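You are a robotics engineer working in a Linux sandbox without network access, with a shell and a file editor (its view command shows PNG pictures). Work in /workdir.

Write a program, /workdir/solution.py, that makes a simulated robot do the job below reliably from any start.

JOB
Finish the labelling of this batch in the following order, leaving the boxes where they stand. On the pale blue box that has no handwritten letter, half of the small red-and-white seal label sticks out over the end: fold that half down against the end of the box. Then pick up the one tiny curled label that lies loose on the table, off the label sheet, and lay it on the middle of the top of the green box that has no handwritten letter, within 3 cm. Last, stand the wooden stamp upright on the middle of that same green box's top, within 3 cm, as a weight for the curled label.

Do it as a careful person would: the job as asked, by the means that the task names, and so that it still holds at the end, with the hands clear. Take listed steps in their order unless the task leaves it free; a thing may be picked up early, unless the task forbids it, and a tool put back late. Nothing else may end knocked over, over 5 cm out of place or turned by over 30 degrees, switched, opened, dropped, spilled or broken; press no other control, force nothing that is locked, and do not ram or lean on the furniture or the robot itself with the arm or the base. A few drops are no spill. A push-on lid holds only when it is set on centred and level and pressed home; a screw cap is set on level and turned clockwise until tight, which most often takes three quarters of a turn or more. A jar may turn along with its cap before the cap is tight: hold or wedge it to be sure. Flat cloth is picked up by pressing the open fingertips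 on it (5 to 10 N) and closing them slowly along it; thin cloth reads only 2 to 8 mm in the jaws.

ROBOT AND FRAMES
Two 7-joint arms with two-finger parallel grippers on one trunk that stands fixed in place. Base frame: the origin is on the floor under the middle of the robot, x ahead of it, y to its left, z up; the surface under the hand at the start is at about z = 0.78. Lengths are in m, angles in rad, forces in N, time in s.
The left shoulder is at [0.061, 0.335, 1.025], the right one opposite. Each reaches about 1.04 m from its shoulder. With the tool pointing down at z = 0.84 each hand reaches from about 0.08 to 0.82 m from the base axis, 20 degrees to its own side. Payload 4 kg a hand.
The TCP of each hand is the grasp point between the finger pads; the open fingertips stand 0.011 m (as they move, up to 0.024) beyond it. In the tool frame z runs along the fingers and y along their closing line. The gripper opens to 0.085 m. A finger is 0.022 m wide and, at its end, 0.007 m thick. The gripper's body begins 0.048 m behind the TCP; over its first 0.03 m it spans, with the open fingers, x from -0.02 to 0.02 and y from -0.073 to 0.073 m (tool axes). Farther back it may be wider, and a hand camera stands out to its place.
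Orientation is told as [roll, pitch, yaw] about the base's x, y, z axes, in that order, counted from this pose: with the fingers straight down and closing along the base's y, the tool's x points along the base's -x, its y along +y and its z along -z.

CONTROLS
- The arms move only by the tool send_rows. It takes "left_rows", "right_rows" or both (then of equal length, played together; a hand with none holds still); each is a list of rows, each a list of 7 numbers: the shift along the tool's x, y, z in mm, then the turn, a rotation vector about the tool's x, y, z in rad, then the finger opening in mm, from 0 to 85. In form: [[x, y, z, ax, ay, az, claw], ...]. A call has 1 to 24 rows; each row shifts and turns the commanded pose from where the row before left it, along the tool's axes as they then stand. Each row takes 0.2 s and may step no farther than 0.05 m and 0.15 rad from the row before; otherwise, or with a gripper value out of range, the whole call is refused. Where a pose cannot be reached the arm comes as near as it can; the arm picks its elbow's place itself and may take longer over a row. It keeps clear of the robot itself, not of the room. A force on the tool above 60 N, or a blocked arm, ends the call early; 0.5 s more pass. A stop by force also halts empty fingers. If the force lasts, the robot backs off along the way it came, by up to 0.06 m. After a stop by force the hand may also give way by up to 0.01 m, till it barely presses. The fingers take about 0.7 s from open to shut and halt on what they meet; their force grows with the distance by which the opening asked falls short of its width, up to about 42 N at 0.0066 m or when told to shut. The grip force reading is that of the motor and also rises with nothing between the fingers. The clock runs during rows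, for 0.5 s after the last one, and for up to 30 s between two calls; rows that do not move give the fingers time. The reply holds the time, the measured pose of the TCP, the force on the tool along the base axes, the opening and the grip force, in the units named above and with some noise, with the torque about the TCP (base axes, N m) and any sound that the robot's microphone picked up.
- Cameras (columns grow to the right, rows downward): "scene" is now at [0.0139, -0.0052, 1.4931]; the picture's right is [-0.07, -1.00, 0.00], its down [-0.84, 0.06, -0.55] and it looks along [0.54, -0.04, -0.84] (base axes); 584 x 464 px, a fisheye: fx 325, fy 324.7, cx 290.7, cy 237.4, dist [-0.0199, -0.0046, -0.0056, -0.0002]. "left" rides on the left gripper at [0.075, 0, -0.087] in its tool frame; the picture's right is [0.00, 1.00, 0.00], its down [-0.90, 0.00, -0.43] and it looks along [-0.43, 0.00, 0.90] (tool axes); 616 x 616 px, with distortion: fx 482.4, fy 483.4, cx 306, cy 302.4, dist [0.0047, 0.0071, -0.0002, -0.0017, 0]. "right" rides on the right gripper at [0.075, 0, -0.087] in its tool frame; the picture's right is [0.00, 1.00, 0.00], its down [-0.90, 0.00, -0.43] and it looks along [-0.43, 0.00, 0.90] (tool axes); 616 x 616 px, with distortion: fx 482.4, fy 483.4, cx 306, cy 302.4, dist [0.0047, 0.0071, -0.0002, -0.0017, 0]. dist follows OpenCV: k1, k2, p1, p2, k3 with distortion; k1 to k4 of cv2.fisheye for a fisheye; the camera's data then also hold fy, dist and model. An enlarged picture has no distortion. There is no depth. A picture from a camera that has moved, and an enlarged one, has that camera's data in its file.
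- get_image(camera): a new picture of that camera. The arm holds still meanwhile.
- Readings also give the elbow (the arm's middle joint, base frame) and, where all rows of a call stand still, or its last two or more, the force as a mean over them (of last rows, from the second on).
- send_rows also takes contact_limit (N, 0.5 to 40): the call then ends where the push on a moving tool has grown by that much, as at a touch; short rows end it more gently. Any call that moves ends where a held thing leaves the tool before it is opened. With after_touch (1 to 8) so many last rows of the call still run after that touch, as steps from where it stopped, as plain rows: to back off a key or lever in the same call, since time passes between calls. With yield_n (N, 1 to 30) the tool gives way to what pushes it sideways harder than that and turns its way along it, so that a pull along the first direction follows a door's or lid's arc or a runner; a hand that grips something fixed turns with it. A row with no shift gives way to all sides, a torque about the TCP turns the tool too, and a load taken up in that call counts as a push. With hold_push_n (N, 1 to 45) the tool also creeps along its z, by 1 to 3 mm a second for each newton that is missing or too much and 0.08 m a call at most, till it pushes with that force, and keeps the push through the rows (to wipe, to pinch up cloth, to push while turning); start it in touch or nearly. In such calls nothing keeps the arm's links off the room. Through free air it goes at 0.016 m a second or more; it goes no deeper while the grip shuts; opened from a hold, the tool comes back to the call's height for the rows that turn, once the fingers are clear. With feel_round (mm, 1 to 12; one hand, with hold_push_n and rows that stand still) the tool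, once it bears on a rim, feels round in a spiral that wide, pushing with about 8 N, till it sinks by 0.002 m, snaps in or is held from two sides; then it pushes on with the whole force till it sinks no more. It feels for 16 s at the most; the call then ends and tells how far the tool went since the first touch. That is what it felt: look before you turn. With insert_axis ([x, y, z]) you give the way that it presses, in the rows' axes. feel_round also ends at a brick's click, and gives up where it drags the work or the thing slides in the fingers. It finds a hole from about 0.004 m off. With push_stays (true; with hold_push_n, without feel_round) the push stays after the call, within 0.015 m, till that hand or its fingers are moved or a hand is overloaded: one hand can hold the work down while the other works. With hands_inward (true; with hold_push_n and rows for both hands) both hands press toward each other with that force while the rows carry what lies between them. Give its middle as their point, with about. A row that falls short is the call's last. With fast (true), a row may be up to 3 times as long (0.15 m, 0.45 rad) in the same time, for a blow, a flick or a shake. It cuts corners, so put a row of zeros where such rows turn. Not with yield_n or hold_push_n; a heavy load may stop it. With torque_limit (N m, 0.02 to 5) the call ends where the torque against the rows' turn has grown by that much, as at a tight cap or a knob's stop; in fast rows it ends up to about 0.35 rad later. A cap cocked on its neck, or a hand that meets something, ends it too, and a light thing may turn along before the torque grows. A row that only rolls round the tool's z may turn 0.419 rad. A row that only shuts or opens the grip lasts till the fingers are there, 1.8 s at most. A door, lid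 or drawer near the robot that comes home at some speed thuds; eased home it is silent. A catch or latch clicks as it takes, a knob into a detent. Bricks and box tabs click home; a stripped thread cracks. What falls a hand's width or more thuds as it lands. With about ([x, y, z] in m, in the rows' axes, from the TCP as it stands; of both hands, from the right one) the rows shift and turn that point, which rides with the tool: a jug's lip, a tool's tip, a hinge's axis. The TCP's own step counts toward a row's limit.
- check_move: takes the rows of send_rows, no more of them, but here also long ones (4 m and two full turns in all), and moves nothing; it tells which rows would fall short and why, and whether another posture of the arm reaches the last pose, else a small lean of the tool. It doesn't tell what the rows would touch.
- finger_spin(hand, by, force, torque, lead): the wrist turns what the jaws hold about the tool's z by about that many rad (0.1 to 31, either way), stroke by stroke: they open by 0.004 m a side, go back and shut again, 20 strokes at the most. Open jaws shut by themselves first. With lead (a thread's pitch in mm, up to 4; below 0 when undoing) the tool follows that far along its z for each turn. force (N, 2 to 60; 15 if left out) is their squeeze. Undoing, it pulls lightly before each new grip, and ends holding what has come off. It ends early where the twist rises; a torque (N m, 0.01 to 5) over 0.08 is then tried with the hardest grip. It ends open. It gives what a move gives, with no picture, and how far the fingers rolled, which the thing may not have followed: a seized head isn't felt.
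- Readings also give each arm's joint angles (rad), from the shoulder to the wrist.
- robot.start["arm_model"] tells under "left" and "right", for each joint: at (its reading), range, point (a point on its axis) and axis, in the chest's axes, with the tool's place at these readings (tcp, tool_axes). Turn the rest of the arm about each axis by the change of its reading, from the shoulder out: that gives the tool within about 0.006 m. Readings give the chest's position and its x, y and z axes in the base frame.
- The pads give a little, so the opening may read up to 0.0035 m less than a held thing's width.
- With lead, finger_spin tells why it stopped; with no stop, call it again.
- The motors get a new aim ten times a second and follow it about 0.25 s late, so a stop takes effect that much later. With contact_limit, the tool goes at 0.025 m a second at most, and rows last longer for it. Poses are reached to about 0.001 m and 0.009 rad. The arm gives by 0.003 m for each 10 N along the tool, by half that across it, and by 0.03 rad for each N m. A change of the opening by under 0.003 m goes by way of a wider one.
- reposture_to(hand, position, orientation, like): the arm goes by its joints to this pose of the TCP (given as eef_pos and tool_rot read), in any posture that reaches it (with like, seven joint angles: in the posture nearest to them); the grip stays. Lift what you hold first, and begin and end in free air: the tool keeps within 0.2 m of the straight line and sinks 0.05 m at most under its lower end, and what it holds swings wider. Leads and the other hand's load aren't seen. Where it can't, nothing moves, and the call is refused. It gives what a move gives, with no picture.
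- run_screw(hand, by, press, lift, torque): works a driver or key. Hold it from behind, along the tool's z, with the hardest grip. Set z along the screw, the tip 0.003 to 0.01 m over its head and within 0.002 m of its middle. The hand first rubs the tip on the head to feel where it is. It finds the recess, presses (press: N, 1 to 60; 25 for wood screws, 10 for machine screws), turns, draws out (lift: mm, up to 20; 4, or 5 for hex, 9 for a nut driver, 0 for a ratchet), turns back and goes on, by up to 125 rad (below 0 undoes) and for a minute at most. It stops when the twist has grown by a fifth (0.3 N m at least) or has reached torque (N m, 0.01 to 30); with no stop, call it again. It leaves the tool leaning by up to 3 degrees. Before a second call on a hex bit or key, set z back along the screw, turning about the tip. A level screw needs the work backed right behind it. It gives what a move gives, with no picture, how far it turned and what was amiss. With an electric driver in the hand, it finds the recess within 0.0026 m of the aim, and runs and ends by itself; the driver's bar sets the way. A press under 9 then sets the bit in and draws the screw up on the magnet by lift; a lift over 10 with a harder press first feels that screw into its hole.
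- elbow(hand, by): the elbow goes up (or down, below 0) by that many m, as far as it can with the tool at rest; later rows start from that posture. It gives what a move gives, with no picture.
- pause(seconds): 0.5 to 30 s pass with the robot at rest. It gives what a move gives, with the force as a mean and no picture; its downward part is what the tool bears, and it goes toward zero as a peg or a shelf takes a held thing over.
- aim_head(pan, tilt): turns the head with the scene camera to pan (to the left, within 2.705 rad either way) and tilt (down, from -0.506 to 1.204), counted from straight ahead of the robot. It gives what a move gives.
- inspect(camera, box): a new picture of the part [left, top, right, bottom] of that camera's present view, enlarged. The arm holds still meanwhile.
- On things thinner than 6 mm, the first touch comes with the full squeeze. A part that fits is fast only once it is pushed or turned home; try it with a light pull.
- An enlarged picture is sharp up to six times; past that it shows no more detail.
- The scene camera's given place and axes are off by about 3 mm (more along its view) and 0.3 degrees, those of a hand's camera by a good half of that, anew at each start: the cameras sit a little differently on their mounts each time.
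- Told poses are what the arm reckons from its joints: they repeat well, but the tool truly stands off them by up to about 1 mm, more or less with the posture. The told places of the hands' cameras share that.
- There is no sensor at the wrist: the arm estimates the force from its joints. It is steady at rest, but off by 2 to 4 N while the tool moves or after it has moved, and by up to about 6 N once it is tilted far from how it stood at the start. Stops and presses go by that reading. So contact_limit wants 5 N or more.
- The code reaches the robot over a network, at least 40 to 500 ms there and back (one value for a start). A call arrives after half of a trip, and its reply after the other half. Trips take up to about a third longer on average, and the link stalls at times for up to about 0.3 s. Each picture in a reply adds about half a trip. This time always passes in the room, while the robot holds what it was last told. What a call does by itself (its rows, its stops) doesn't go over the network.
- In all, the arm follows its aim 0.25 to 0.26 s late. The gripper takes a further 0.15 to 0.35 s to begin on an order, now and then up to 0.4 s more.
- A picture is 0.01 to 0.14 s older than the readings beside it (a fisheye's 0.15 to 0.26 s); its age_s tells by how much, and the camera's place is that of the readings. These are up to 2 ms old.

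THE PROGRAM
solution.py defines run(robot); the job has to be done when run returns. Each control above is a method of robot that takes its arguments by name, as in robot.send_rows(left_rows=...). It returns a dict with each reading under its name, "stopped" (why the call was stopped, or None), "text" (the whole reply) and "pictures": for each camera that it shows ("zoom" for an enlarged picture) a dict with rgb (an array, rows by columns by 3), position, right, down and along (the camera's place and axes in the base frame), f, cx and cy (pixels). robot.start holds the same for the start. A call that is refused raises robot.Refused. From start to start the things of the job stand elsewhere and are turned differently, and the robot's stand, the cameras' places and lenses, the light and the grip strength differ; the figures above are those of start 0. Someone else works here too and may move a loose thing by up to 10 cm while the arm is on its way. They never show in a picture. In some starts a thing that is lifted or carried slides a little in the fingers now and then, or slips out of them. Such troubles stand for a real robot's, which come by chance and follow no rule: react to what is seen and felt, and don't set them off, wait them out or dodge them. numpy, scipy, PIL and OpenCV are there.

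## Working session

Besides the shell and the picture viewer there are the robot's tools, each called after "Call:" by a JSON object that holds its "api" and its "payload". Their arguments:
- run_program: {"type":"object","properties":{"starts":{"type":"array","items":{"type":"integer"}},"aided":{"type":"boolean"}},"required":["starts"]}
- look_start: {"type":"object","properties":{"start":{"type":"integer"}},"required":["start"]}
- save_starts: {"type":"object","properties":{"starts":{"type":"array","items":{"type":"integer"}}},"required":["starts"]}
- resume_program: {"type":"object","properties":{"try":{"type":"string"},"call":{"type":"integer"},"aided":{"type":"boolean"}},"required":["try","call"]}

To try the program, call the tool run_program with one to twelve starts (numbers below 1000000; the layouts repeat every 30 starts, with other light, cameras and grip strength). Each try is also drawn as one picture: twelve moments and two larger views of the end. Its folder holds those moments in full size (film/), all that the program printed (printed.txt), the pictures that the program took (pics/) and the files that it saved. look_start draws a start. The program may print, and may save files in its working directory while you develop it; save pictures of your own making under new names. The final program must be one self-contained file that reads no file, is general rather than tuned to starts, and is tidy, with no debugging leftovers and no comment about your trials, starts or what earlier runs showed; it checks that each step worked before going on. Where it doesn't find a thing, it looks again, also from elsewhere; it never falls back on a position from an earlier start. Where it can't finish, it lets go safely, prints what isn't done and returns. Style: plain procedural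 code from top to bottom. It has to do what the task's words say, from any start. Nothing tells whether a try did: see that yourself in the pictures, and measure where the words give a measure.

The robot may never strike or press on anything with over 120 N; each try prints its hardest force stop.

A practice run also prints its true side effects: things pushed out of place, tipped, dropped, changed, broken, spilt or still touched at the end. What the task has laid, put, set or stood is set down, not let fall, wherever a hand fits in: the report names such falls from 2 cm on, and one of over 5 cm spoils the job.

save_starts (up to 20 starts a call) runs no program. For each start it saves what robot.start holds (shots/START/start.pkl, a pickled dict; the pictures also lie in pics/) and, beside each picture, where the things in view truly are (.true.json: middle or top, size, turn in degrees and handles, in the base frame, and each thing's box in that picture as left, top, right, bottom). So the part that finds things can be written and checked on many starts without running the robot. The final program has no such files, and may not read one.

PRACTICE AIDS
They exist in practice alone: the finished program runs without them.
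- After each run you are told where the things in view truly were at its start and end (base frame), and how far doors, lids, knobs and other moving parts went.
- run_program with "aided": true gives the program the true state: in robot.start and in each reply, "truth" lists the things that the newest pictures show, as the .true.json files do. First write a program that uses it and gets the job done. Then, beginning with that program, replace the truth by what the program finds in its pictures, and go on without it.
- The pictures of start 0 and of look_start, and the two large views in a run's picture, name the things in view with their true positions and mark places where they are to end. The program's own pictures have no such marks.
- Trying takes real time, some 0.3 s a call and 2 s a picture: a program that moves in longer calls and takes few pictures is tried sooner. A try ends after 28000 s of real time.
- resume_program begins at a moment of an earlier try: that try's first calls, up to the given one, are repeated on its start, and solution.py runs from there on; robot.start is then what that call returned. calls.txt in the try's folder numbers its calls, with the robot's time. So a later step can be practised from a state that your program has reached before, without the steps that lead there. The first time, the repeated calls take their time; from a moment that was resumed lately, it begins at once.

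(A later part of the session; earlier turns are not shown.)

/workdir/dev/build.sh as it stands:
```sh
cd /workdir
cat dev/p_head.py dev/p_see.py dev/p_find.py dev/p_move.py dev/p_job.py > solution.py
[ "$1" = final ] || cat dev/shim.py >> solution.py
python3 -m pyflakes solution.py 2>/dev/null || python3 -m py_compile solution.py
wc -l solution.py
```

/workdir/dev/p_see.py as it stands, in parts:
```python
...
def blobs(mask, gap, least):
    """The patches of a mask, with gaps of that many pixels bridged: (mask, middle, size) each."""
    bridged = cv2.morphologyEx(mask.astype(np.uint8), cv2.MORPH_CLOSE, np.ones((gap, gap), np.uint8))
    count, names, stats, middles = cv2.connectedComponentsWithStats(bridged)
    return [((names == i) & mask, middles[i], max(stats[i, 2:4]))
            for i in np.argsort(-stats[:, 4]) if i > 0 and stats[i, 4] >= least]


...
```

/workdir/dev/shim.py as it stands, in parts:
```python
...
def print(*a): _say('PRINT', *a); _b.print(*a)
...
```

```bash
cd /workdir && sed -n 740,1100p solution.py
```

```text
    """Measure the green box anew from above. Returns the picture."""
    if "box" not in job:
        job["box"] = search(robot, "the green box without a letter", find_green_box, job["piles"])
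    box = job.pop("box")
    pic = look_at(robot, nearest_hand(box), box[:3], 0.26)
    box = follow_pile(pic, box, 0.1)
    if cover(pic, green_outline(box), "green") < 0.7:
        raise Trouble("the green box was not seen well")
    job["box"] = box
    return pic


def all_piles(job):
    return job["piles"] + [(job["box"][:3], job["box"][3], GREEN_BOX)]


def on_box(job, point):
    return clearance(np.array([[*point[:2], TABLE]]), all_piles(job)[-1:]) < 0.001


def off_middle(job, point):
    return np.linalg.norm(point[:2] - job["box"][:2])


def in_sight(job, pic, point, margin):
    """Whether the line from a camera to a point passes all boxes, with that much to spare."""
    return clearance(np.linspace(point, pic["position"], 200), all_piles(job)) > margin


def carrying_height(job, start, body):
    """The lowest height at which a load passes the boxes on its way. The body's points count from its foot."""
    for height in job["box"][2] + np.array([0.015, 0.05, 0.1]):
        way = np.linspace([*start[:2], height], [*job["box"][:2], height], 30)
        if clearance((way[:, None] + body).reshape(-1, 3), job["piles"]) > 0.012:
            break
    return height


def lies_loose(mark, pic, job):
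    """Whether a mark lies alone on the bare table: neither on the sheet nor on a box."""
    return mark["table"] > 0.4 and mark["pink"] < 0.1 and mark["pale"] < 0.3 and in_sight(job, pic, mark["place"], 0)


def examine_label(robot, point, job):
    """The curled label, on the green box or on the table round a point, from the first side that shows it well."""
    hand = nearest_hand(point)
    for turn in (0.35, 1.2, 2.2):
        wide = look_at(robot, hand, point, 0.26, turned(hand, point, turn))
        marks = [mark for mark in red_marks(wide, "pink", job["box"][2]) if on_box(job, mark["place"])]
        marks += [mark for mark in red_marks(wide, "pink", TABLE) if lies_loose(mark, wide, job)]
        for mark in sorted(marks, key=lambda mark: -mark["area"])[:3]:
            pic = enlarged(robot, wide, mark["place"], 55)
            near = mark_near(pic, mark["place"], 0.012)
            label, quality = measure_label(pic, near, mark["place"][2]) if near else (None, 0)
            if quality > 0.78:
                return label
    return None


def find_label(robot, wide, job):
    for mark in marks_in_view(robot, wide, TABLE):
        label = examine_label(robot, mark["place"], job) if lies_loose(mark, wide, job) else None
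        if label is not None:
            return label
    return None


def plan_pinch(hand, label, job):
    """The spot and rotation for a pinch: across the label's fold, as nearly as the boxes leave room.

    Where the fingers would stand too far askew, a sweep along their closing line is given as well.
    """
    fold, square = label[:3], label[3] + np.pi / 2
    piles = job["piles"] if on_box(job, fold) else all_piles(job)
    options = [(abs(skew) + 3 * skew ** 2 + 25 * abs(aside) + 6000 * aside ** 2, skew, aside)
               for skew in np.linspace(-1.56, 1.56, 53) for aside in np.linspace(-0.012, 0.012, 13)]
    for _, skew, aside in sorted(options):
        upright = turned(hand, fold, (wrist_turn(hand, fold, square + skew) - 0.1) % np.pi + 0.1)
        spot = fold + aside * upright[:, 0]
        points = hand_points(*reaching(hand, spot, upright, TIPS), PINCH_CLAW)
        homeward = upright[:, 1] * (-1 if upright[0, 1] > 0 else 1)
        for length in (0.0,) if abs(skew) < 0.62 else (0.035, -0.035):
            if min(clearance(points + way * homeward, piles) for way in (0, length / 2, length)) > 0.0025:
                return spot, upright, length * homeward
    raise Trouble("there is no room for the fingers round the label")


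def straddle_label(robot, hand, label, spot, upright, job):
    """Lower the open fingers round the label. Returns how high their tips are over the ground."""
    travel(robot, hand, *reaching(hand, spot + 0.08 * UP, upright, TIPS), claw=PINCH_CLAW)
    pic = enlarged(robot, picture(robot, hand), spot, 70)
    if in_sight(job, pic, label[:3] + 0.004 * UP, 0.003) and not mark_near(pic, label[:3], 0.01, "pink"):
        raise Trouble("the label is no longer where it was")

    place, rotation = reaching(hand, spot + 0.012 * UP, upright, TIPS)
    move(robot, hand, place, rotation, step=0.005, settle=1, touch=8)
    shift(robot, hand, -0.018 * UP, step=0.002, touch=5)
    shift(robot, hand, 0.001 * UP, settle=1)
    height = (hands[hand]["place"] + rotation @ TIPS - spot)[2]
    if height > 0.007:
        raise Trouble("the fingers met something before the table")
    return height


def release_label(robot, hand, goal, upright):
    """Let the label go. While it clings to a finger, pin its flat half with the other one and open again."""
    hands[hand]["holding"] = False
    set_claw(robot, hand, 6)
    shift(robot, hand, 0.002 * UP, claw=24, settle=2)
    for push in (0.001, 0.002, 0.003):
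        move(robot, hand, *reaching(hand, goal + 0.06 * UP, upright, TIPS), step=0.015, settle=1)
        if mark_near(enlarged(robot, picture(robot, hand), goal, 120), goal, 0.022):
            return
        move(robot, hand, *reaching(hand, goal + 0.012 * UP, upright, TIPS), claw=4, step=0.015, settle=2)
        shift(robot, hand, -0.018 * UP, step=0.002, touch=5)
        shift(robot, hand, -push * UP, settle=1)
        set_claw(robot, hand, 16)
        shift(robot, hand, 0.012 * UP, claw=24, step=0.003)


def carry_label(robot, label, job):
    """Pinch the label's raised half, and lay it down on the middle of the box."""
    hand = nearest_hand(label)
    spot, upright, sweep = plan_pinch(hand, label, job)
    height = straddle_label(robot, hand, label, spot, upright, job)
    if sweep.any():
        shift(robot, hand, 0.001 * UP, settle=1)
        shift(robot, hand, sweep, step=0.003, touch=8)
        shift(robot, hand, -0.15 * sweep + 0.002 * UP, settle=1)
        raise Trouble("the label lay askew, and had to be pushed round first")
    if set_claw(robot, hand, 0)[hand + "_grip_width"] < EMPTY_GRIP:
        set_claw(robot, hand, 12)
        raise Trouble("the fingers missed the label")
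    hands[hand]["holding"] = True

    goal = job["box"][:3] + upright[:, 0] * (upright[:, 0] @ (spot - label[:3]))
    level = carrying_height(job, spot, hand_points(-upright @ TIPS, upright, 0))
    move(robot, hand, *reaching(hand, np.array([*spot[:2], level]), upright, TIPS), step=0.01)
    move(robot, hand, *reaching(hand, np.array([*goal[:2], level]), upright, TIPS), step=0.02)
    move(robot, hand, *reaching(hand, goal + (height + 0.002) * UP, upright, TIPS), step=0.004, settle=1, touch=5)
    release_label(robot, hand, goal, upright)


def lay_label(robot, job):
    """Pinch up the curled label and lay it on the middle of the green box."""
    examine_box(robot, job)
    label = examine_label(robot, job["box"][:3], job)
    if label is None:
        label = search(robot, "the curled label", find_label, job)
    if off_middle(job, label) > NEAR_MIDDLE:
        carry_label(robot, label, job)
        examine_box(robot, job)
        label = examine_label(robot, job["box"][:3], job)
    if label is None or off_middle(job, label) > NEAR_MIDDLE:
        raise Trouble("the label does not lie on the middle of the box")
    job["label"] = label - [*job["box"][:3], 0, 0]


# ---------------------------------------------------------------- step 3: the stamp

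def stamp_in(pic, job):
    """The stamp in a picture, standing or fallen, on the table or on the green box."""
    found, best = None, 0.76
    for mask in wooden_patches(pic)[:2]:
        for level in (TABLE, job["box"][2]):
            for height, sides in ((KNOB_HEIGHT, [0]), (KNOB_RADIUS, [1, 2, 3, 4])):
                stamp, quality = measure_stamp(pic, mask, level + height, sides)
                if quality > best and on_box(job, stamp) == (level > TABLE):
                    found, best = stamp, quality
    return found


def stands_on_label(stamp, job):
    """Whether the stamp stands upright on the middle of the box, with its sole over the label's place."""
    if stamp is None or stamp[4] or off_middle(job, stamp) > 0.022:
        return False
    label = job["box"][:3] + job["label"][:3]
    return clearance(label[None], [(stamp[:3], stamp[3], STAMP_BASE)]) < 0.001


def find_stamp(robot, wide, job):
    for mask in wooden_patches(wide)[:3]:
        point = on_level(wide, middle_of(mask), TABLE + 0.04)
        stamp = stamp_in(look_at(robot, nearest_hand(point), point, 0.3), job)
        if stamp is not None:
            return stamp
    return None


def grip_place(knob, rotation, stamp):
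    """The TCP's place for a grip on the knob. A fallen stamp is taken nearer to the fingertips."""
    return knob[:3] - (0.012 if stamp[4] else 0.005) * rotation[:, 2]


def at_ease(hand, place, rotation):
    """Whether the arm can come down to a pose along its fingers, and lift from it."""
    reached = all(within_reach(hand, place + way, rotation) for way in (0.04 * UP, -APPROACH * rotation[:, 2]))
    return reached and np.linalg.norm(wrist_of(hand, place, rotation)) > 0.27


def plan_grip(stamp, job):
    """The hand, and its rotations at the stamp and at the box, with the least lean and room to spare.

    A fallen stamp is taken with the hand tipped like the stamp, so that it stands again at the box.
    """
    knob, goal = stamp[:3], job["box"][:3] + KNOB_HEIGHT * UP
    plans = []
    for hand in SIDE:
        heading = stamp[3] if stamp[4] else azimuth(hand, knob)
        to_stamp = tipped(heading, stamp[4]) @ tipped(azimuth(hand, goal), 0).T
        for turn in (0.0, np.pi) if stamp[4] else (0.3, 0.0, 0.7, 1.1, 1.5, 1.9):
            for lean in np.arange(0, 1.6 if stamp[4] else 0.75, 0.03):
                at_box = leaned(hand, goal, turned(hand, goal, turn), lean)
                poses = [(grip_place(point, rotation, stamp), rotation)
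                         for point, rotation in ((knob, to_stamp @ at_box), (goal, at_box))]
                points = np.vstack([hand_points(*pose, 60) for pose in poses])
                if points[:, 2].min() > TABLE and all(at_ease(hand, *pose) for pose in poses):
                    slope = max(np.arccos(-rotation[2, 2].clip(-1, 1)) for _, rotation in poses)
                    cost = slope + 0.3 * min(abs(turn - 0.3), 1.6) + 0.3 * (hand != nearest_hand(knob))
                    cramp = 80 * max(0.02 - clearance(points, all_piles(job)), 0)
                    plans.append((cost + cramp, hand, poses[0][1], at_box))
    if not plans:
        raise Trouble("the stamp is out of reach")
    return min(plans, key=lambda plan: plan[0])[1:]


def grip_stamp(robot, hand, stamp, rotation, job):
    """Grip the stamp by its knob, looking again as the hand comes down. Returns where it was."""
    travel(robot, hand, grip_place(stamp, rotation, stamp) - APPROACH * rotation[:, 2], rotation, claw=60)
    for gap in (0.04, 0.0):
        seen = stamp_in(picture(robot, hand), job)
        if seen is None or np.linalg.norm(seen[:3] - stamp[:3]) > 0.015:
            raise Trouble("the stamp is no longer where it was")
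        move(robot, hand, grip_place(seen, rotation, stamp) - gap * rotation[:, 2], step=0.005, settle=1, touch=8)
    if cover(picture(robot, hand), stamp_outline(seen)[2:3], "wood") < 0.5:
        raise Trouble("the stamp's knob is not between the fingers")
    width = set_claw(robot, hand, 0)[hand + "_grip_width"]
    hands[hand]["holding"] = True
    if abs(width - 2 * KNOB_RADIUS) > 0.006:
        raise Trouble("the fingers missed the stamp's knob")
    return seen


def press_stamp(robot, hand):
    """Lower the stamp till it bears on something. Returns the height of the hand."""
    shift(robot, hand, -0.022 * UP, step=0.002, touch=6)
    return hands[hand]["place"][2]


def set_stamp_on_label(robot, hand, goal, outward):
    """Come down aslant on the label, which smooths it open and makes its flat half stick.

    A half that leans over props the stamp up instead. Then the sole's edge wipes it open.
    """
    move(robot, hand, goal + 0.015 * UP - 0.012 * outward, step=0.004, touch=8)
    move(robot, hand, goal + 0.002 * UP, step=0.003, touch=8)
    level = goal[2]
    for _ in range(2):
        if press_stamp(robot, hand) < level + 0.002:
            return
        shift(robot, hand, 0.008 * UP, settle=1)
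        shift(robot, hand, -0.042 * outward, step=0.01, settle=1)
        level = press_stamp(robot, hand)
        shift(robot, hand, 0.004 * UP, settle=1)
        move(robot, hand, goal + (level + 0.004 - goal[2]) * UP, step=0.003, touch=8)
    press_stamp(robot, hand)


def stand_stamp(robot, job):
    """Carry the stamp by its knob and stand it on the label."""
    if "box" not in job:
        examine_box(robot, job)
    stamp = search(robot, "the stamp", find_stamp, job)
    if stands_on_label(stamp, job):
        return
    hand, at_stamp, at_box = plan_grip(stamp, job)
    park(robot, keep=hand)
    stamp = grip_stamp(robot, hand, stamp, at_stamp, job)

    outward = ahead(job["label"][3])
    on_label = grip_place(job["label"][:3] + 0.002 * outward + KNOB_HEIGHT * UP, at_box, stamp)
    over = job["box"][:3] + on_label - 0.012 * outward
    if stamp[4]:
        shift(robot, hand, 0.04 * UP, step=0.01)
        travel(robot, hand, over + 0.03 * UP, at_box, claw=0, far=True)
    else:
        foot = stamp[:3] - KNOB_HEIGHT * UP
        body = np.vstack([corners for corners, _ in stamp_outline(stamp)]) - foot
        shift(robot, hand, (carrying_height(job, foot, body) - foot[2]) * UP, step=0.015)
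        move(robot, hand, np.array([*over[:2], hands[hand]["place"][2]]), at_box, step=0.02, settle=1)
        job["box"] = follow_pile(picture(robot, hand), job["box"], 0.1)
    set_stamp_on_label(robot, hand, job["box"][:3] + on_label, outward)
    hands[hand]["holding"] = False
    set_claw(robot, hand, 60)
    shift(robot, hand, -APPROACH * at_box[:, 2], step=0.02)

    if not stands_on_label(stamp_in(examine_box(robot, job), job), job):
        raise Trouble("the stamp does not stand on the label, on the middle of the box")


# ---------------------------------------------------------------- the job

def attempt(robot, step, job):
    """Try a step till it has worked, a few times at most."""
    for _ in range(ATTEMPTS):
        try:
            step(robot, job)
            return True
        except (Trouble, robot.Refused) as trouble:
            print(f"Trouble in {step.__name__}: {trouble}.")
            let_go(robot)
    return False


def run(robot):
    for hand in SIDE:
        place, rotation = measured_pose(robot.start, hand)
        hands[hand] = {"place": place, "rotation": rotation, "claw": 85, "holding": False}
    robot.aim_head(pan=0.0, tilt=0.85)

    job = {"piles": []}
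    steps = [("folding the seal", fold_seal), ("laying the label on the green box", lay_label),
             ("standing the stamp on it", stand_stamp)]
    while steps and attempt(robot, steps[0][1], job):
        steps.pop(0)
    let_go(robot)
    print("Not done: " + ", ".join(name for name, _ in steps) + "." if steps else "The job is done.")
```

```bash
cd /workdir && python3 - <<'E'
import re,ast
for f in ["p_head","p_see","p_find","p_move","p_job"]:
    s=open(f"dev/{f}.py").read()
    print(f, repr(s[:30]), repr(s[-30:]))
src=open("solution.py").read()
t=ast.parse(src)
names=[]
for n in t.body:
    if isinstance(n,(ast.FunctionDef,ast.ClassDef)): names.append(n.name)
    elif isinstance(n,ast.Assign):
        for x in ast.walk(n.targets[0]):
            if isinstance(x,ast.Name): names.append(x.id)
for n in names:
    c=len(re.findall(r"\b"+n+r"\b",src))
    if c<2: print("unused",n)
for n in t.body:
    if isinstance(n,ast.FunctionDef):
        used={x.id for x in ast.walk(n) if isinstance(x,ast.Name) and isinstance(x.ctx,ast.Load)}
        for a in n.args.args:
            if a.arg not in used: print("unused arg",n.name,a.arg)
        for x in ast.walk(n):
            if isinstance(x,ast.Name) and isinstance(x.ctx,ast.Store) and x.id not in used and x.id!="_": print("unused var",n.name,x.id)
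print([m.start() for m in re.finditer(r"\n\n\n\n",src)], max(map(len,src.splitlines())))
print(re.findall(r".*(?:open\(|truth|start \d|trial|debug).*",src))
E
```

```text
p_head '"""Fold the loose seal, lay th' 'p did not go as planned."""\n\n\n'
p_see '# ----------------------------' ', key=lambda item: item[1])\n\n\n'
p_find '\n\n# --------------------------' 'x(np.count_nonzero(drawn), 1)\n'
p_move '\n\n# --------------------------' 'e"] - point) < within), None)\n'
p_job '\n\n# --------------------------' 'teps else "The job is done.")\n'
unused run
unused var blobs count
[14546] 120
[]
```

```bash
cd /workdir && python3 - <<'E'
s=open("dev/p_see.py").read().rstrip("\n")+"\n"
s=s.replace("count, names, stats, middles = cv2.connected","_, names, stats, middles = cv2.connected")
open("dev/p_see.py","w").write(s)
E
sh dev/build.sh final && python3 -c "
import re;s=open('solution.py').read();print(len(re.findall(r'\n\n\n\n',s)));import solution" && tail -3 solution.py && cp solution.py dev/final_v1.py
```

```text
1064 solution.py
0
        steps.pop(0)
    let_go(robot)
    print("Not done: " + ", ".join(name for name, _ in steps) + "." if steps else "The job is done.")
```

Call:
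{"api": "run_program", "payload": {"starts": [50010,50101,50192,50283,50374,50465,50556,50647,50738,50829,50920,51011]}}

```text
start 50010: the program ran to its end; ended at 156 s after 99 calls; force stops 0; side effects: none; picture: runs/035_start50010/film.png
truly, at the start (base frame, m): curled stray label middle [0.738, 0.178, 0.78], turned 115.0 degrees; face of the half-sealed charger box top [0.716, 0.08, 0.816], turned 2.0 degrees; rubber stamp middle [0.428, -0.067, 0.819], turned -90.0 degrees; half-sealed charger box middle [0.716, 0.08, 0.798], turned 2.0 degrees; flap of the half-sealed charger box middle [0.719, 0.006, 0.797], turned to 0.0 degrees (shut 0.0, open 70.0); curled stray label end middle [0.744, 0.181, 0.784], turned to -64.0 degrees (shut 0.0, open 90.0); flap of the loosely sealed speaker box middle [0.807, -0.222, 0.874], turned to -0.0 degrees (shut 0.0, open 70.0); flap of the sealed speaker box marked f middle [0.808, -0.131, 0.874], turned to -0.0 degrees (shut 0.0, open 70.0)
truly, at the end (base frame, m): curled stray label middle [0.713, 0.08, 0.816], turned 112.0 degrees; face of the half-sealed charger box top [0.716, 0.08, 0.816], turned 2.0 degrees; rubber stamp middle [0.719, 0.083, 0.855], turned -93.0 degrees
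truly, parts that move: flap of the half-sealed charger box turns from 0 (shut) to 70 (open) degrees: 0 at the start, 0 to 0 on the way, 0 at the end; curled stray label end turns from 0 (shut) to 90 (open) degrees: -64 at the start, -90.2 to -0 on the way, -0.3 at the end; flap of the loosely sealed speaker box turns from 0 (shut) to 70 (open) degrees: -0 at the start, -0 to -0 on the way, -0 at the end; flap of the sealed speaker box marked f turns from 0 (shut) to 70 (open) degrees: -0 at the start, -0 to -0 on the way, -0 at the end; seal end of the loosely sealed speaker box turns from 0 (shut) to 90 (open) degrees: 22 at the start, 22 to 90.2 on the way, 90.1 at the end; flap of the sealed speaker box marked e turns from 0 (shut) to 70 (open) degrees: 0 at the start, 0 to 0 on the way, 0 at the end; flap of the sealed speaker box marked d turns from 0 (shut) to 70 (open) degrees: 0 at the start, 0 to 0 on the way, 0 at the end; flap of the sealed charger box marked c turns from 0 (shut) to 70 (open) degrees: 0 at the start, 0 to 0 on the way, 0 at the end
The job is done.

start 50101: the program ran to its end; ended at 154 s after 95 calls; force stops 0; side effects: none; picture: runs/035_start50101/film.png
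truly, at the start (base frame, m): curled stray label middle [0.588, 0.129, 0.78], turned 115.0 degrees; face of the half-sealed charger box top [0.566, 0.03, 0.816], turned 2.0 degrees; rubber stamp middle [0.377, 0.02, 0.819], turned -90.0 degrees; half-sealed charger box middle [0.566, 0.03, 0.798], turned 2.0 degrees; curled stray label end middle [0.594, 0.131, 0.784], turned to -64.0 degrees (shut 0.0, open 90.0); seal label middle [0.648, -0.058, 0.82], turned -83.0 degrees; flap of the sealed charger box marked c middle [0.652, -0.071, 0.832], turned to 0.0 degrees (shut 0.0, open 70.0); label sheet middle [0.656, 0.175, 0.78], turned -83.0 degrees; flap of the sealed charger box marked b middle [0.648, -0.069, 0.799], turned to 0.0 degrees (shut 0.0, open 70.0); second strip of backing paper middle [0.688, 0.179, 0.78], turned to -4.0 degrees (shut 0.0, open 100.0); end of the label in the tenth column of the first  middle [0.707, 0.121, 0.781], turned to -0.0 degrees (shut 0.0, open 90.0); end of the label in the ninth column of the first  middle [0.706, 0.135, 0.781], turned to -0.0 degrees (shut 0.0, open 90.0); end of the label in the eighth column of the first middle [0.704, 0.148, 0.781], turned to -0.0 degrees (shut 0.0, open 90.0); end of the label in the sixth column of the first  middle [0.7, 0.175, 0.781], turned to -0.0 degrees (shut 0.0, open 90.0); sealed charger box marked c middle [0.725, -0.063, 0.833], turned -84.0 degrees; flap of the sealed speaker box marked f middle [0.658, -0.181, 0.874], turned to -0.0 degrees (shut 0.0, open 70.0)
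truly, at the end (base frame, m): curled stray label middle [0.563, 0.031, 0.816], turned 111.0 degrees; face of the half-sealed charger box top [0.566, 0.03, 0.816], turned 2.0 degrees; rubber stamp middle [0.57, 0.031, 0.855], turned -76.0 degrees; flap of the loosely sealed speaker box middle [0.657, -0.272, 0.874], turned to -0.0 degrees (shut 0.0, open 70.0); flap of the sealed speaker box marked e middle [0.658, -0.266, 0.812], turned to -0.0 degrees (shut 0.0, open 70.0); loosely sealed speaker box middle [0.722, -0.266, 0.872], turned -85.0 degrees
truly, parts that move: curled stray label end turns from 0 (shut) to 90 (open) degrees: -64 at the start, -91.2 to -0.1 on the way, -0.1 at the end; flap of the sealed charger box marked c turns from 0 (shut) to 70 (open) degrees: 0 at the start, 0 to 0 on the way, 0 at the end; flap of the sealed charger box marked b turns from 0 (shut) to 70 (open) degrees: 0 at the start, 0 to 0 on the way, 0 at the end; second strip of backing paper turns from 0 (shut) to 100 (open) degrees: -4 at the start, -4 to -4 on the way, -4 at the end; end of the label in the tenth column of the first  turns from 0 (shut) to 90 (open) degrees: -0 at the start, -0 to -0 on the way, -0 at the end; end of the label in the ninth column of the first  turns from 0 (shut) to 90 (open) degrees: -0 at the start, -0 to -0 on the way, -0 at the end; end of the label in the eighth column of the first turns from 0 (shut) to 90 (open) degrees: -0 at the start, -0 to -0 on the way, -0 at the end; end of the label in the sixth column of the first  turns from 0 (shut) to 90 (open) degrees: -0 at the start, -0 to -0 on the way, -0 at the end
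The job is done.

start 50192: the program ran to its end; ended at 172 s after 99 calls; force stops 0; side effects: none; picture: runs/035_start50192/film.png
truly, at the start (base frame, m): seal end of the loosely sealed speaker box middle [0.807, -0.121, 0.907], turned to 22.0 degrees (shut 0.0, open 90.0); curled stray label middle [0.738, 0.278, 0.78], turned 115.0 degrees; face of the half-sealed charger box top [0.716, 0.18, 0.816], turned 2.0 degrees; rubber stamp middle [0.732, -0.07, 0.819], turned -90.0 degrees; seal label middle [0.805, -0.121, 0.899], turned 95.0 degrees; flap of the loosely sealed speaker box middle [0.807, -0.122, 0.874], turned to -0.0 degrees (shut 0.0, open 70.0); seal label middle [0.807, -0.032, 0.899], turned 94.0 degrees; seal end of the sealed speaker box marked f middle [0.811, -0.032, 0.903], turned to 90.0 degrees (shut 0.0, open 90.0); seal label middle [0.807, -0.119, 0.837], turned 96.0 degrees; flap of the sealed speaker box marked f middle [0.808, -0.031, 0.874], turned to -0.0 degrees (shut 0.0, open 70.0); rear flap of the half-sealed charger box middle [0.713, 0.254, 0.796], turned to 0.0 degrees (shut 0.0, open 70.0); flap of the sealed speaker box marked e middle [0.808, -0.116, 0.812], turned to 0.0 degrees (shut 0.0, open 70.0); half-sealed charger box middle [0.716, 0.18, 0.798], turned 2.0 degrees; seal label middle [0.807, -0.029, 0.837], turned 97.0 degrees; flap of the sealed speaker box marked d middle [0.809, -0.03, 0.812], turned to 0.0 degrees (shut 0.0, open 70.0); curled stray label end middle [0.744, 0.281, 0.784], turned to -64.0 degrees (shut 0.0, open 90.0)
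truly, at the end (base frame, m): curled stray label middle [0.716, 0.182, 0.816], turned 111.0 degrees; face of the half-sealed charger box top [0.716, 0.18, 0.816], turned 2.0 degrees; rubber stamp middle [0.723, 0.183, 0.855], turned -74.0 degrees
truly, parts that move: seal end of the loosely sealed speaker box turns from 0 (shut) to 90 (open) degrees: 22 at the start, 22 to 90.1 on the way, 90 at the end; flap of the loosely sealed speaker box turns from 0 (shut) to 70 (open) degrees: -0 at the start, -0 to -0 on the way, -0 at the end; seal end of the sealed speaker box marked f turns from 0 (shut) to 90 (open) degrees: 90 at the start, 90 to 90 on the way, 90 at the end; flap of the sealed speaker box marked f turns from 0 (shut) to 70 (open) degrees: -0 at the start, -0 to -0 on the way, -0 at the end; rear flap of the half-sealed charger box turns from 0 (shut) to 70 (open) degrees: 0 at the start, 0 to 0 on the way, 0 at the end; flap of the sealed speaker box marked e turns from 0 (shut) to 70 (open) degrees: 0 at the start, 0 to 0 on the way, 0 at the end; flap of the sealed speaker box marked d turns from 0 (shut) to 70 (open) degrees: 0 at the start, 0 to 0 on the way, 0 at the end; curled stray label end turns from 0 (shut) to 90 (open) degrees: -64 at the start, -91.1 to 0 on the way, 0 at the end
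The job is done.

start 50283: the program ran to its end; ended at 143 s after 95 calls; force stops 0; side effects: none; picture: runs/035_start50283/film.png
truly, at the start (base frame, m): seal end of the loosely sealed speaker box middle [0.707, -0.221, 0.907], turned to 22.0 degrees (shut 0.0, open 90.0); curled stray label middle [0.638, 0.178, 0.78], turned 115.0 degrees; face of the half-sealed charger box top [0.616, 0.08, 0.816], turned 2.0 degrees; rubber stamp middle [0.502, 0.075, 0.819], turned -90.0 degrees; rear flap of the half-sealed charger box middle [0.613, 0.154, 0.796], turned to 0.0 degrees (shut 0.0, open 70.0); half-sealed charger box middle [0.616, 0.08, 0.798], turned 2.0 degrees; seal label middle [0.705, -0.221, 0.899], turned 95.0 degrees; curled stray label end middle [0.644, 0.181, 0.784], turned to -64.0 degrees (shut 0.0, open 90.0); seal label middle [0.707, -0.132, 0.899], turned 94.0 degrees; seal end of the sealed speaker box marked f middle [0.711, -0.132, 0.903], turned to 90.0 degrees (shut 0.0, open 90.0); flap of the half-sealed charger box middle [0.619, 0.006, 0.797], turned to 0.0 degrees (shut 0.0, open 70.0); flap of the loosely sealed speaker box middle [0.707, -0.222, 0.874], turned to -0.0 degrees (shut 0.0, open 70.0); seal label middle [0.621, 0.004, 0.785], turned 2.0 degrees; flap of the sealed speaker box marked f middle [0.708, -0.131, 0.874], turned to -0.0 degrees (shut 0.0, open 70.0); seal label middle [0.707, -0.219, 0.837], turned 96.0 degrees; seal label middle [0.707, -0.129, 0.837], turned 97.0 degrees
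truly, at the end (base frame, m): curled stray label middle [0.616, 0.081, 0.816], turned 111.0 degrees; face of the half-sealed charger box top [0.616, 0.08, 0.816], turned 2.0 degrees; rubber stamp middle [0.622, 0.083, 0.855], turned -84.0 degrees; flap of the loosely sealed speaker box middle [0.707, -0.222, 0.874], turned to -0.0 degrees (shut 0.0, open 70.0)
truly, parts that move: seal end of the loosely sealed speaker box turns from 0 (shut) to 90 (open) degrees: 22 at the start, 22 to 90.2 on the way, 90.2 at the end; rear flap of the half-sealed charger box turns from 0 (shut) to 70 (open) degrees: 0 at the start, 0 to 0 on the way, 0 at the end; curled stray label end turns from 0 (shut) to 90 (open) degrees: -64 at the start, -95.9 to -2.8 on the way, -4.2 at the end; seal end of the sealed speaker box marked f turns from 0 (shut) to 90 (open) degrees: 90 at the start, 90 to 90 on the way, 90 at the end; flap of the half-sealed charger box turns from 0 (shut) to 70 (open) degrees: 0 at the start, 0 to 0 on the way, 0 at the end; flap of the loosely sealed speaker box turns from 0 (shut) to 70 (open) degrees: -0 at the start, -0 to -0 on the way, -0 at the end; flap of the sealed speaker box marked f turns from 0 (shut) to 70 (open) degrees: -0 at the start, -0 to -0 on the way, -0 at the end; flap of the sealed speaker box marked e turns from 0 (shut) to 70 (open) degrees: 0 at the start, 0 to 0 on the way, 0 at the end
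The job is done.

start 50374: the program ran to its end; ended at 224 s after 129 calls; force stops 0; side effects: none; picture: runs/035_start50374/film.png
truly, at the start (base frame, m): curled stray label middle [0.738, 0.128, 0.78], turned 115.0 degrees; face of the half-sealed charger box top [0.716, 0.03, 0.816], turned 2.0 degrees; rubber stamp middle [0.522, -0.383, 0.819], turned -90.0 degrees; flap of the loosely sealed speaker box middle [0.807, -0.272, 0.874], turned to -0.0 degrees (shut 0.0, open 70.0); half-sealed charger box middle [0.716, 0.03, 0.798], turned 2.0 degrees; flap of the sealed speaker box marked f middle [0.808, -0.181, 0.874], turned to -0.0 degrees (shut 0.0, open 70.0); seal label middle [0.807, -0.269, 0.837], turned 96.0 degrees; flap of the half-sealed charger box middle [0.719, -0.044, 0.797], turned to 0.0 degrees (shut 0.0, open 70.0); curled stray label end middle [0.744, 0.131, 0.784], turned to -64.0 degrees (shut 0.0, open 90.0); seal label middle [0.807, -0.179, 0.837], turned 97.0 degrees; flap of the sealed speaker box marked e middle [0.808, -0.266, 0.812], turned to 0.0 degrees (shut 0.0, open 70.0); flap of the sealed speaker box marked d middle [0.809, -0.18, 0.812], turned to 0.0 degrees (shut 0.0, open 70.0); flap of the sealed charger box marked c middle [0.802, -0.072, 0.832], turned to 0.0 degrees (shut 0.0, open 70.0); loosely sealed speaker box middle [0.872, -0.266, 0.872], turned -85.0 degrees
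truly, at the end (base frame, m): curled stray label middle [0.699, 0.025, 0.816], turned 114.0 degrees; face of the half-sealed charger box top [0.706, 0.027, 0.816], turned 5.0 degrees; rubber stamp middle [0.701, 0.025, 0.855], turned -54.0 degrees
truly, parts that move: flap of the loosely sealed speaker box turns from 0 (shut) to 70 (open) degrees: -0 at the start, -0 to -0 on the way, -0 at the end; flap of the sealed speaker box marked f turns from 0 (shut) to 70 (open) degrees: -0 at the start, -0 to -0 on the way, -0 at the end; flap of the half-sealed charger box turns from 0 (shut) to 70 (open) degrees: 0 at the start, 0 to 0 on the way, 0 at the end; curled stray label end turns from 0 (shut) to 90 (open) degrees: -64 at the start, -95.8 to -3.9 on the way, -4.2 at the end; flap of the sealed speaker box marked e turns from 0 (shut) to 70 (open) degrees: 0 at the start, 0 to 0 on the way, 0 at the end; flap of the sealed speaker box marked d turns from 0 (shut) to 70 (open) degrees: 0 at the start, 0 to 0 on the way, 0 at the end; flap of the sealed charger box marked c turns from 0 (shut) to 70 (open) degrees: 0 at the start, 0 to 0 on the way, 0 at the end; seal end of the loosely sealed speaker box turns from 0 (shut) to 90 (open) degrees: 22 at the start, 22 to 90.1 on the way, 90.1 at the end
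Trouble in lay_label: stopped in row 1 (left hand): the held thing left the tool; the commanded pose is now the measured one.
The job is done.

start 50465: the program ran to its end; ended at 166 s after 98 calls; force stops 0; side effects: none; picture: runs/035_start50465/film.png
truly, at the start (base frame, m): curled stray label middle [0.738, 0.078, 0.78], turned 115.0 degrees; face of the half-sealed charger box top [0.716, -0.02, 0.816], turned 2.0 degrees; rubber stamp middle [0.501, -0.324, 0.819], turned -90.0 degrees; flap of the loosely sealed speaker box middle [0.807, -0.322, 0.874], turned to -0.0 degrees (shut 0.0, open 70.0); flap of the sealed speaker box marked f middle [0.808, -0.231, 0.874], turned to -0.0 degrees (shut 0.0, open 70.0); seal label middle [0.807, -0.319, 0.837], turned 96.0 degrees; flap of the half-sealed charger box middle [0.719, -0.094, 0.797], turned to 0.0 degrees (shut 0.0, open 70.0); seal label middle [0.807, -0.229, 0.837], turned 97.0 degrees; flap of the sealed speaker box marked e middle [0.808, -0.316, 0.812], turned to 0.0 degrees (shut 0.0, open 70.0); flap of the sealed speaker box marked d middle [0.809, -0.23, 0.812], turned to 0.0 degrees (shut 0.0, open 70.0); flap of the sealed charger box marked c middle [0.802, -0.122, 0.832], turned to 0.0 degrees (shut 0.0, open 70.0); seal label middle [0.796, -0.119, 0.811], turned 97.0 degrees; seal label middle [0.798, -0.108, 0.82], turned -83.0 degrees; seal end of the sealed charger box marked b middle [0.801, -0.119, 0.816], turned to 90.3 degrees (shut 0.0, open 90.0); half-sealed charger box middle [0.716, -0.02, 0.798], turned 2.0 degrees; flap of the sealed charger box marked b middle [0.798, -0.119, 0.799], turned to 0.0 degrees (shut 0.0, open 70.0)
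truly, at the end (base frame, m): curled stray label middle [0.715, -0.02, 0.816], turned 113.0 degrees; face of the half-sealed charger box top [0.716, -0.02, 0.816], turned 2.0 degrees; rubber stamp middle [0.722, -0.016, 0.855], turned -66.0 degrees; flap of the loosely sealed speaker box middle [0.807, -0.322, 0.874], turned to -0.0 degrees (shut 0.0, open 70.0)
truly, parts that move: flap of the loosely sealed speaker box turns from 0 (shut) to 70 (open) degrees: -0 at the start, -0 to -0 on the way, -0 at the end; flap of the sealed speaker box marked f turns from 0 (shut) to 70 (open) degrees: -0 at the start, -0 to -0 on the way, -0 at the end; flap of the half-sealed charger box turns from 0 (shut) to 70 (open) degrees: 0 at the start, 0 to 0 on the way, 0 at the end; flap of the sealed speaker box marked e turns from 0 (shut) to 70 (open) degrees: 0 at the start, 0 to 0 on the way, 0 at the end; flap of the sealed speaker box marked d turns from 0 (shut) to 70 (open) degrees: 0 at the start, 0 to 0 on the way, 0 at the end; flap of the sealed charger box marked c turns from 0 (shut) to 70 (open) degrees: 0 at the start, 0 to 0 on the way, 0 at the end; seal end of the sealed charger box marked b turns from 0 (shut) to 90 (open) degrees: 90.3 at the start, 90.3 to 90.3 on the way, 90.3 at the end; flap of the sealed charger box marked b turns from 0 (shut) to 70 (open) degrees: 0 at the start, 0 to 0 on the way, 0 at the end
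The job is done.

start 50556: the program ran to its end; ended at 173 s after 99 calls; force stops 0; side effects: none; picture: runs/035_start50556/film.png
truly, at the start (base frame, m): seal end of the loosely sealed speaker box middle [0.807, -0.321, 0.907], turned to 22.0 degrees (shut 0.0, open 90.0); curled stray label middle [0.738, 0.078, 0.78], turned 115.0 degrees; face of the half-sealed charger box top [0.716, -0.02, 0.816], turned 2.0 degrees; rubber stamp middle [0.462, -0.06, 0.819], turned -90.0 degrees; seal label middle [0.805, -0.321, 0.899], turned 95.0 degrees; seal label middle [0.807, -0.232, 0.899], turned 94.0 degrees; seal end of the sealed speaker box marked f middle [0.811, -0.232, 0.903], turned to 90.0 degrees (shut 0.0, open 90.0); flap of the loosely sealed speaker box middle [0.807, -0.322, 0.874], turned to -0.0 degrees (shut 0.0, open 70.0); rear flap of the half-sealed charger box middle [0.713, 0.054, 0.796], turned to 0.0 degrees (shut 0.0, open 70.0); flap of the sealed speaker box marked f middle [0.808, -0.231, 0.874], turned to -0.0 degrees (shut 0.0, open 70.0); half-sealed charger box middle [0.716, -0.02, 0.798], turned 2.0 degrees; seal label middle [0.807, -0.319, 0.837], turned 96.0 degrees; seal label middle [0.807, -0.229, 0.837], turned 97.0 degrees; curled stray label end middle [0.744, 0.081, 0.784], turned to -64.0 degrees (shut 0.0, open 90.0)
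truly, at the end (base frame, m): curled stray label middle [0.714, -0.021, 0.816], turned 112.0 degrees; face of the half-sealed charger box top [0.716, -0.02, 0.816], turned 2.0 degrees; rubber stamp middle [0.722, -0.02, 0.855], turned -98.0 degrees; flap of the loosely sealed speaker box middle [0.807, -0.322, 0.874], turned to -0.0 degrees (shut 0.0, open 70.0)
truly, parts that move: seal end of the loosely sealed speaker box turns from 0 (shut) to 90 (open) degrees: 22 at the start, 22 to 90.6 on the way, 90.3 at the end; seal end of the sealed speaker box marked f turns from 0 (shut) to 90 (open) degrees: 90 at the start, 90 to 90 on the way, 90 at the end; flap of the loosely sealed speaker box turns from 0 (shut) to 70 (open) degrees: -0 at the start, -0 to -0 on the way, -0 at the end; rear flap of the half-sealed charger box turns from 0 (shut) to 70 (open) degrees: 0 at the start, 0 to 0 on the way, 0 at the end; flap of the sealed speaker box marked f turns from 0 (shut) to 70 (open) degrees: -0 at the start, -0 to -0 on the way, -0 at the end; curled stray label end turns from 0 (shut) to 90 (open) degrees: -64 at the start, -97.8 to -0 on the way, -0.1 at the end; flap of the sealed speaker box marked e turns from 0 (shut) to 70 (open) degrees: 0 at the start, 0 to 0 on the way, 0 at the end; flap of the sealed speaker box marked d turns from 0 (shut) to 70 (open) degrees: 0 at the start, 0 to 0 on the way, 0 at the end
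The job is done.

start 50647: the program ran to its end; ended at 140 s after 99 calls; force stops 0; side effects: none; picture: runs/035_start50647/film.png
truly, at the start (base frame, m): seal end of the loosely sealed speaker box middle [0.657, -0.321, 0.907], turned to 22.0 degrees (shut 0.0, open 90.0); curled stray label middle [0.588, 0.078, 0.78], turned 115.0 degrees; face of the half-sealed charger box top [0.566, -0.02, 0.816], turned 2.0 degrees; rubber stamp middle [0.335, -0.109, 0.819], turned -90.0 degrees; seal label middle [0.655, -0.321, 0.899], turned 95.0 degrees; seal label middle [0.657, -0.232, 0.899], turned 94.0 degrees; seal end of the sealed speaker box marked f middle [0.661, -0.232, 0.903], turned to 90.0 degrees (shut 0.0, open 90.0); flap of the loosely sealed speaker box middle [0.657, -0.322, 0.874], turned to -0.0 degrees (shut 0.0, open 70.0); flap of the sealed speaker box marked f middle [0.658, -0.231, 0.874], turned to -0.0 degrees (shut 0.0, open 70.0); seal label middle [0.657, -0.319, 0.837], turned 96.0 degrees; seal label middle [0.657, -0.229, 0.837], turned 97.0 degrees; rear flap of the half-sealed charger box middle [0.563, 0.054, 0.796], turned to 0.0 degrees (shut 0.0, open 70.0); flap of the sealed speaker box marked e middle [0.658, -0.316, 0.812], turned to 0.0 degrees (shut 0.0, open 70.0); loosely sealed speaker box middle [0.722, -0.316, 0.872], turned -85.0 degrees; half-sealed charger box middle [0.566, -0.02, 0.798], turned 2.0 degrees; flap of the sealed speaker box marked d middle [0.659, -0.23, 0.812], turned to 0.0 degrees (shut 0.0, open 70.0)
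truly, at the end (base frame, m): curled stray label middle [0.564, -0.019, 0.816], turned 114.0 degrees; face of the half-sealed charger box top [0.566, -0.02, 0.816], turned 2.0 degrees; rubber stamp middle [0.569, -0.016, 0.855], turned -97.0 degrees; flap of the loosely sealed speaker box middle [0.657, -0.322, 0.874], turned to -0.0 degrees (shut 0.0, open 70.0); flap of the sealed speaker box marked e middle [0.658, -0.316, 0.812], turned to 0.0 degrees (shut 0.0, open 70.0); loosely sealed speaker box middle [0.722, -0.316, 0.872], turned -85.0 degrees; flap of the sealed speaker box marked f middle [0.658, -0.231, 0.874], turned to -0.0 degrees (shut 0.0, open 70.0); sealed speaker box marked e middle [0.723, -0.31, 0.811], turned -84.0 degrees; flap of the sealed speaker box marked d middle [0.659, -0.23, 0.812], turned to 0.0 degrees (shut 0.0, open 70.0)
truly, parts that move: seal end of the loosely sealed speaker box turns from 0 (shut) to 90 (open) degrees: 22 at the start, 22 to 90.2 on the way, 90.1 at the end; seal end of the sealed speaker box marked f turns from 0 (shut) to 90 (open) degrees: 90 at the start, 90 to 90 on the way, 90 at the end; flap of the loosely sealed speaker box turns from 0 (shut) to 70 (open) degrees: -0 at the start, -0 to -0 on the way, -0 at the end; flap of the sealed speaker box marked f turns from 0 (shut) to 70 (open) degrees: -0 at the start, -0 to -0 on the way, -0 at the end; rear flap of the half-sealed charger box turns from 0 (shut) to 70 (open) degrees: 0 at the start, 0 to 0 on the way, 0 at the end; flap of the sealed speaker box marked e turns from 0 (shut) to 70 (open) degrees: 0 at the start, 0 to 0 on the way, 0 at the end; flap of the sealed speaker box marked d turns from 0 (shut) to 70 (open) degrees: 0 at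 the start, 0 to 0 on the way, 0 at the end; flap of the sealed charger box marked c turns from 0 (shut) to 70 (open) degrees: 0 at the start, 0 to 0 on the way, 0 at the end
The job is done.

start 50738: the program ran to its end; ended at 250 s after 150 calls; force stops 0; side effects: none; picture: runs/035_start50738/film.png
truly, at the start (base frame, m): seal end of the loosely sealed speaker box middle [0.757, -0.321, 0.907], turned to 22.0 degrees (shut 0.0, open 90.0); curled stray label middle [0.688, 0.078, 0.78], turned 115.0 degrees; face of the half-sealed charger box top [0.666, -0.02, 0.816], turned 2.0 degrees; rubber stamp middle [0.596, -0.236, 0.819], turned -90.0 degrees; seal label middle [0.757, -0.232, 0.899], turned 94.0 degrees; seal end of the sealed speaker box marked f middle [0.761, -0.232, 0.903], turned to 90.0 degrees (shut 0.0, open 90.0); seal label middle [0.755, -0.321, 0.899], turned 95.0 degrees; flap of the sealed speaker box marked f middle [0.758, -0.231, 0.874], turned to -0.0 degrees (shut 0.0, open 70.0)
truly, at the end (base frame, m): curled stray label middle [0.666, -0.018, 0.816], turned 105.0 degrees; face of the half-sealed charger box top [0.666, -0.02, 0.816], turned 2.0 degrees; rubber stamp middle [0.674, -0.026, 0.855], turned 116.0 degrees; flap of the loosely sealed speaker box middle [0.757, -0.322, 0.874], turned to -0.0 degrees (shut 0.0, open 70.0); flap of the sealed speaker box marked e middle [0.758, -0.316, 0.812], turned to 0.0 degrees (shut 0.0, open 70.0)
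truly, parts that move: seal end of the loosely sealed speaker box turns from 0 (shut) to 90 (open) degrees: 22 at the start, 22 to 90.1 on the way, 90.1 at the end; seal end of the sealed speaker box marked f turns from 0 (shut) to 90 (open) degrees: 90 at the start, 90 to 90 on the way, 90 at the end; flap of the sealed speaker box marked f turns from 0 (shut) to 70 (open) degrees: -0 at the start, -0 to -0 on the way, -0 at the end; flap of the loosely sealed speaker box turns from 0 (shut) to 70 (open) degrees: -0 at the start, -0 to -0 on the way, -0 at the end; flap of the sealed speaker box marked e turns from 0 (shut) to 70 (open) degrees: 0 at the start, 0 to 0 on the way, 0 at the end; flap of the sealed speaker box marked d turns from 0 (shut) to 70 (open) degrees: 0 at the start, 0 to 0 on the way, 0 at the end; rear flap of the half-sealed charger box turns from 0 (shut) to 70 (open) degrees: 0 at the start, 0 to 0 on the way, 0 at the end; curled stray label end turns from 0 (shut) to 90 (open) degrees: -64 at the start, -92.7 to -0 on the way, -0 at the end
Trouble in lay_label: stopped in row 6 (left hand): the held thing left the tool; the commanded pose is now the measured one.
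Trouble in stand_stamp: stopped in row 8 (right hand): the held thing left the tool; the commanded pose is now the measured one.
The job is done.

start 50829: the program ran to its end; ended at 216 s after 126 calls; force stops 0; side effects: none; picture: runs/035_start50829/film.png
truly, at the start (base frame, m): seal end of the loosely sealed speaker box middle [0.807, -0.171, 0.907], turned to 22.0 degrees (shut 0.0, open 90.0); curled stray label middle [0.738, 0.228, 0.78], turned 115.0 degrees; face of the half-sealed charger box top [0.716, 0.13, 0.816], turned 2.0 degrees; rubber stamp middle [0.429, -0.193, 0.819], turned -90.0 degrees; half-sealed charger box middle [0.716, 0.13, 0.798], turned 2.0 degrees; seal label middle [0.805, -0.171, 0.899], turned 95.0 degrees
truly, at the end (base frame, m): curled stray label middle [0.714, 0.131, 0.816], turned 111.0 degrees; face of the half-sealed charger box top [0.716, 0.13, 0.816], turned 2.0 degrees; rubber stamp middle [0.713, 0.141, 0.855], turned 42.0 degrees
truly, parts that move: seal end of the loosely sealed speaker box turns from 0 (shut) to 90 (open) degrees: 22 at the start, 22 to 90.7 on the way, 90.3 at the end; seal end of the sealed speaker box marked f turns from 0 (shut) to 90 (open) degrees: 90 at the start, 90 to 90 on the way, 90 at the end; flap of the loosely sealed speaker box turns from 0 (shut) to 70 (open) degrees: -0 at the start, -0 to -0 on the way, -0 at the end; flap of the sealed speaker box marked f turns from 0 (shut) to 70 (open) degrees: -0 at the start, -0 to -0 on the way, -0 at the end; flap of the sealed speaker box marked e turns from 0 (shut) to 70 (open) degrees: 0 at the start, 0 to 0 on the way, 0 at the end; flap of the sealed speaker box marked d turns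 from 0 (shut) to 70 (open) degrees: 0 at the start, 0 to 0 on the way, 0 at the end; flap of the half-sealed charger box turns from 0 (shut) to 70 (open) degrees: 0 at the start, 0 to 0 on the way, 0 at the end; flap of the sealed charger box marked c turns from 0 (shut) to 70 (open) degrees: 0 at the start, 0 to 0 on the way, 0 at the end
Trouble in stand_stamp: stopped in row 10 (left hand): the held thing left the tool; the commanded pose is now the measured one.
The job is done.

start 50920: the program ran to its end; ended at 155 s after 99 calls; force stops 0; side effects: none; picture: runs/035_start50920/film.png
truly, at the start (base frame, m): seal end of the loosely sealed speaker box middle [0.807, -0.271, 0.907], turned to 22.0 degrees (shut 0.0, open 90.0); curled stray label middle [0.738, 0.128, 0.78], turned 115.0 degrees; face of the half-sealed charger box top [0.716, 0.03, 0.816], turned 2.0 degrees; rubber stamp middle [0.757, -0.223, 0.819], turned -90.0 degrees; seal label middle [0.805, -0.271, 0.899], turned 95.0 degrees; flap of the loosely sealed speaker box middle [0.807, -0.272, 0.874], turned to -0.0 degrees (shut 0.0, open 70.0); seal label middle [0.807, -0.182, 0.899], turned 94.0 degrees; seal end of the sealed speaker box marked f middle [0.811, -0.182, 0.903], turned to 90.0 degrees (shut 0.0, open 90.0); rear flap of the half-sealed charger box middle [0.713, 0.104, 0.796], turned to 0.0 degrees (shut 0.0, open 70.0); flap of the sealed speaker box marked f middle [0.808, -0.181, 0.874], turned to -0.0 degrees (shut 0.0, open 70.0); seal label middle [0.807, -0.269, 0.837], turned 96.0 degrees; half-sealed charger box middle [0.716, 0.03, 0.798], turned 2.0 degrees
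truly, at the end (base frame, m): curled stray label middle [0.714, 0.029, 0.816], turned 112.0 degrees; face of the half-sealed charger box top [0.716, 0.03, 0.816], turned 2.0 degrees; rubber stamp middle [0.719, 0.031, 0.855], turned -70.0 degrees
truly, parts that move: seal end of the loosely sealed speaker box turns from 0 (shut) to 90 (open) degrees: 22 at the start, 22 to 90.1 on the way, 90.1 at the end; flap of the loosely sealed speaker box turns from 0 (shut) to 70 (open) degrees: -0 at the start, -0 to -0 on the way, -0 at the end; seal end of the sealed speaker box marked f turns from 0 (shut) to 90 (open) degrees: 90 at the start, 90 to 90 on the way, 90 at the end; rear flap of the half-sealed charger box turns from 0 (shut) to 70 (open) degrees: 0 at the start, 0 to 0 on the way, 0 at the end; flap of the sealed speaker box marked f turns from 0 (shut) to 70 (open) degrees: -0 at the start, -0 to -0 on the way, -0 at the end; flap of the sealed speaker box marked e turns from 0 (shut) to 70 (open) degrees: 0 at the start, 0 to 0 on the way, 0 at the end; flap of the sealed speaker box marked d turns from 0 (shut) to 70 (open) degrees: 0 at the start, 0 to 0 on the way, 0 at the end; flap of the half-sealed charger box turns from 0 (shut) to 70 (open) degrees: 0 at the start, 0 to 0 on the way, 0 at the end
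The job is done.

start 51011: the program ran to its end; ended at 154 s after 99 calls; force stops 0; side effects: none; picture: runs/035_start51011/film.png
truly, at the start (base frame, m): curled stray label middle [0.738, 0.229, 0.78], turned 115.0 degrees; face of the half-sealed charger box top [0.716, 0.13, 0.816], turned 2.0 degrees; rubber stamp middle [0.428, -0.078, 0.819], turned -90.0 degrees; half-sealed charger box middle [0.716, 0.13, 0.798], turned 2.0 degrees; curled stray label end middle [0.744, 0.231, 0.784], turned to -64.0 degrees (shut 0.0, open 90.0); flap of the loosely sealed speaker box middle [0.807, -0.172, 0.874], turned to -0.0 degrees (shut 0.0, open 70.0); flap of the sealed speaker box marked f middle [0.808, -0.081, 0.874], turned to -0.0 degrees (shut 0.0, open 70.0); seal label middle [0.807, -0.168, 0.837], turned 96.0 degrees
truly, at the end (base frame, m): curled stray label middle [0.714, 0.129, 0.816], turned 111.0 degrees; face of the half-sealed charger box top [0.716, 0.13, 0.816], turned 2.0 degrees; rubber stamp middle [0.72, 0.131, 0.855], turned -60.0 degrees
truly, parts that move: curled stray label end turns from 0 (shut) to 90 (open) degrees: -64 at the start, -89.5 to 0.5 on the way, -0.1 at the end; flap of the loosely sealed speaker box turns from 0 (shut) to 70 (open) degrees: -0 at the start, -0 to -0 on the way, -0 at the end; flap of the sealed speaker box marked f turns from 0 (shut) to 70 (open) degrees: -0 at the start, -0 to -0 on the way, -0 at the end; seal end of the loosely sealed speaker box turns from 0 (shut) to 90 (open) degrees: 22 at the start, 22 to 90.1 on the way, 90.1 at the end; flap of the sealed speaker box marked e turns from 0 (shut) to 70 (open) degrees: 0 at the start, 0 to 0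 on the way, 0 at the end; flap of the sealed speaker box marked d turns from 0 (shut) to 70 (open) degrees: 0 at the start, 0 to 0 on the way, 0 at the end; flap of the sealed charger box marked c turns from 0 (shut) to 70 (open) degrees: 0 at the start, 0 to 0 on the way, 0 at the end; seal end of the sealed charger box marked b turns from 0 (shut) to 90 (open) degrees: 90.3 at the start, 90.3 to 90.3 on the way, 90.3 at the end
The job is done.
```

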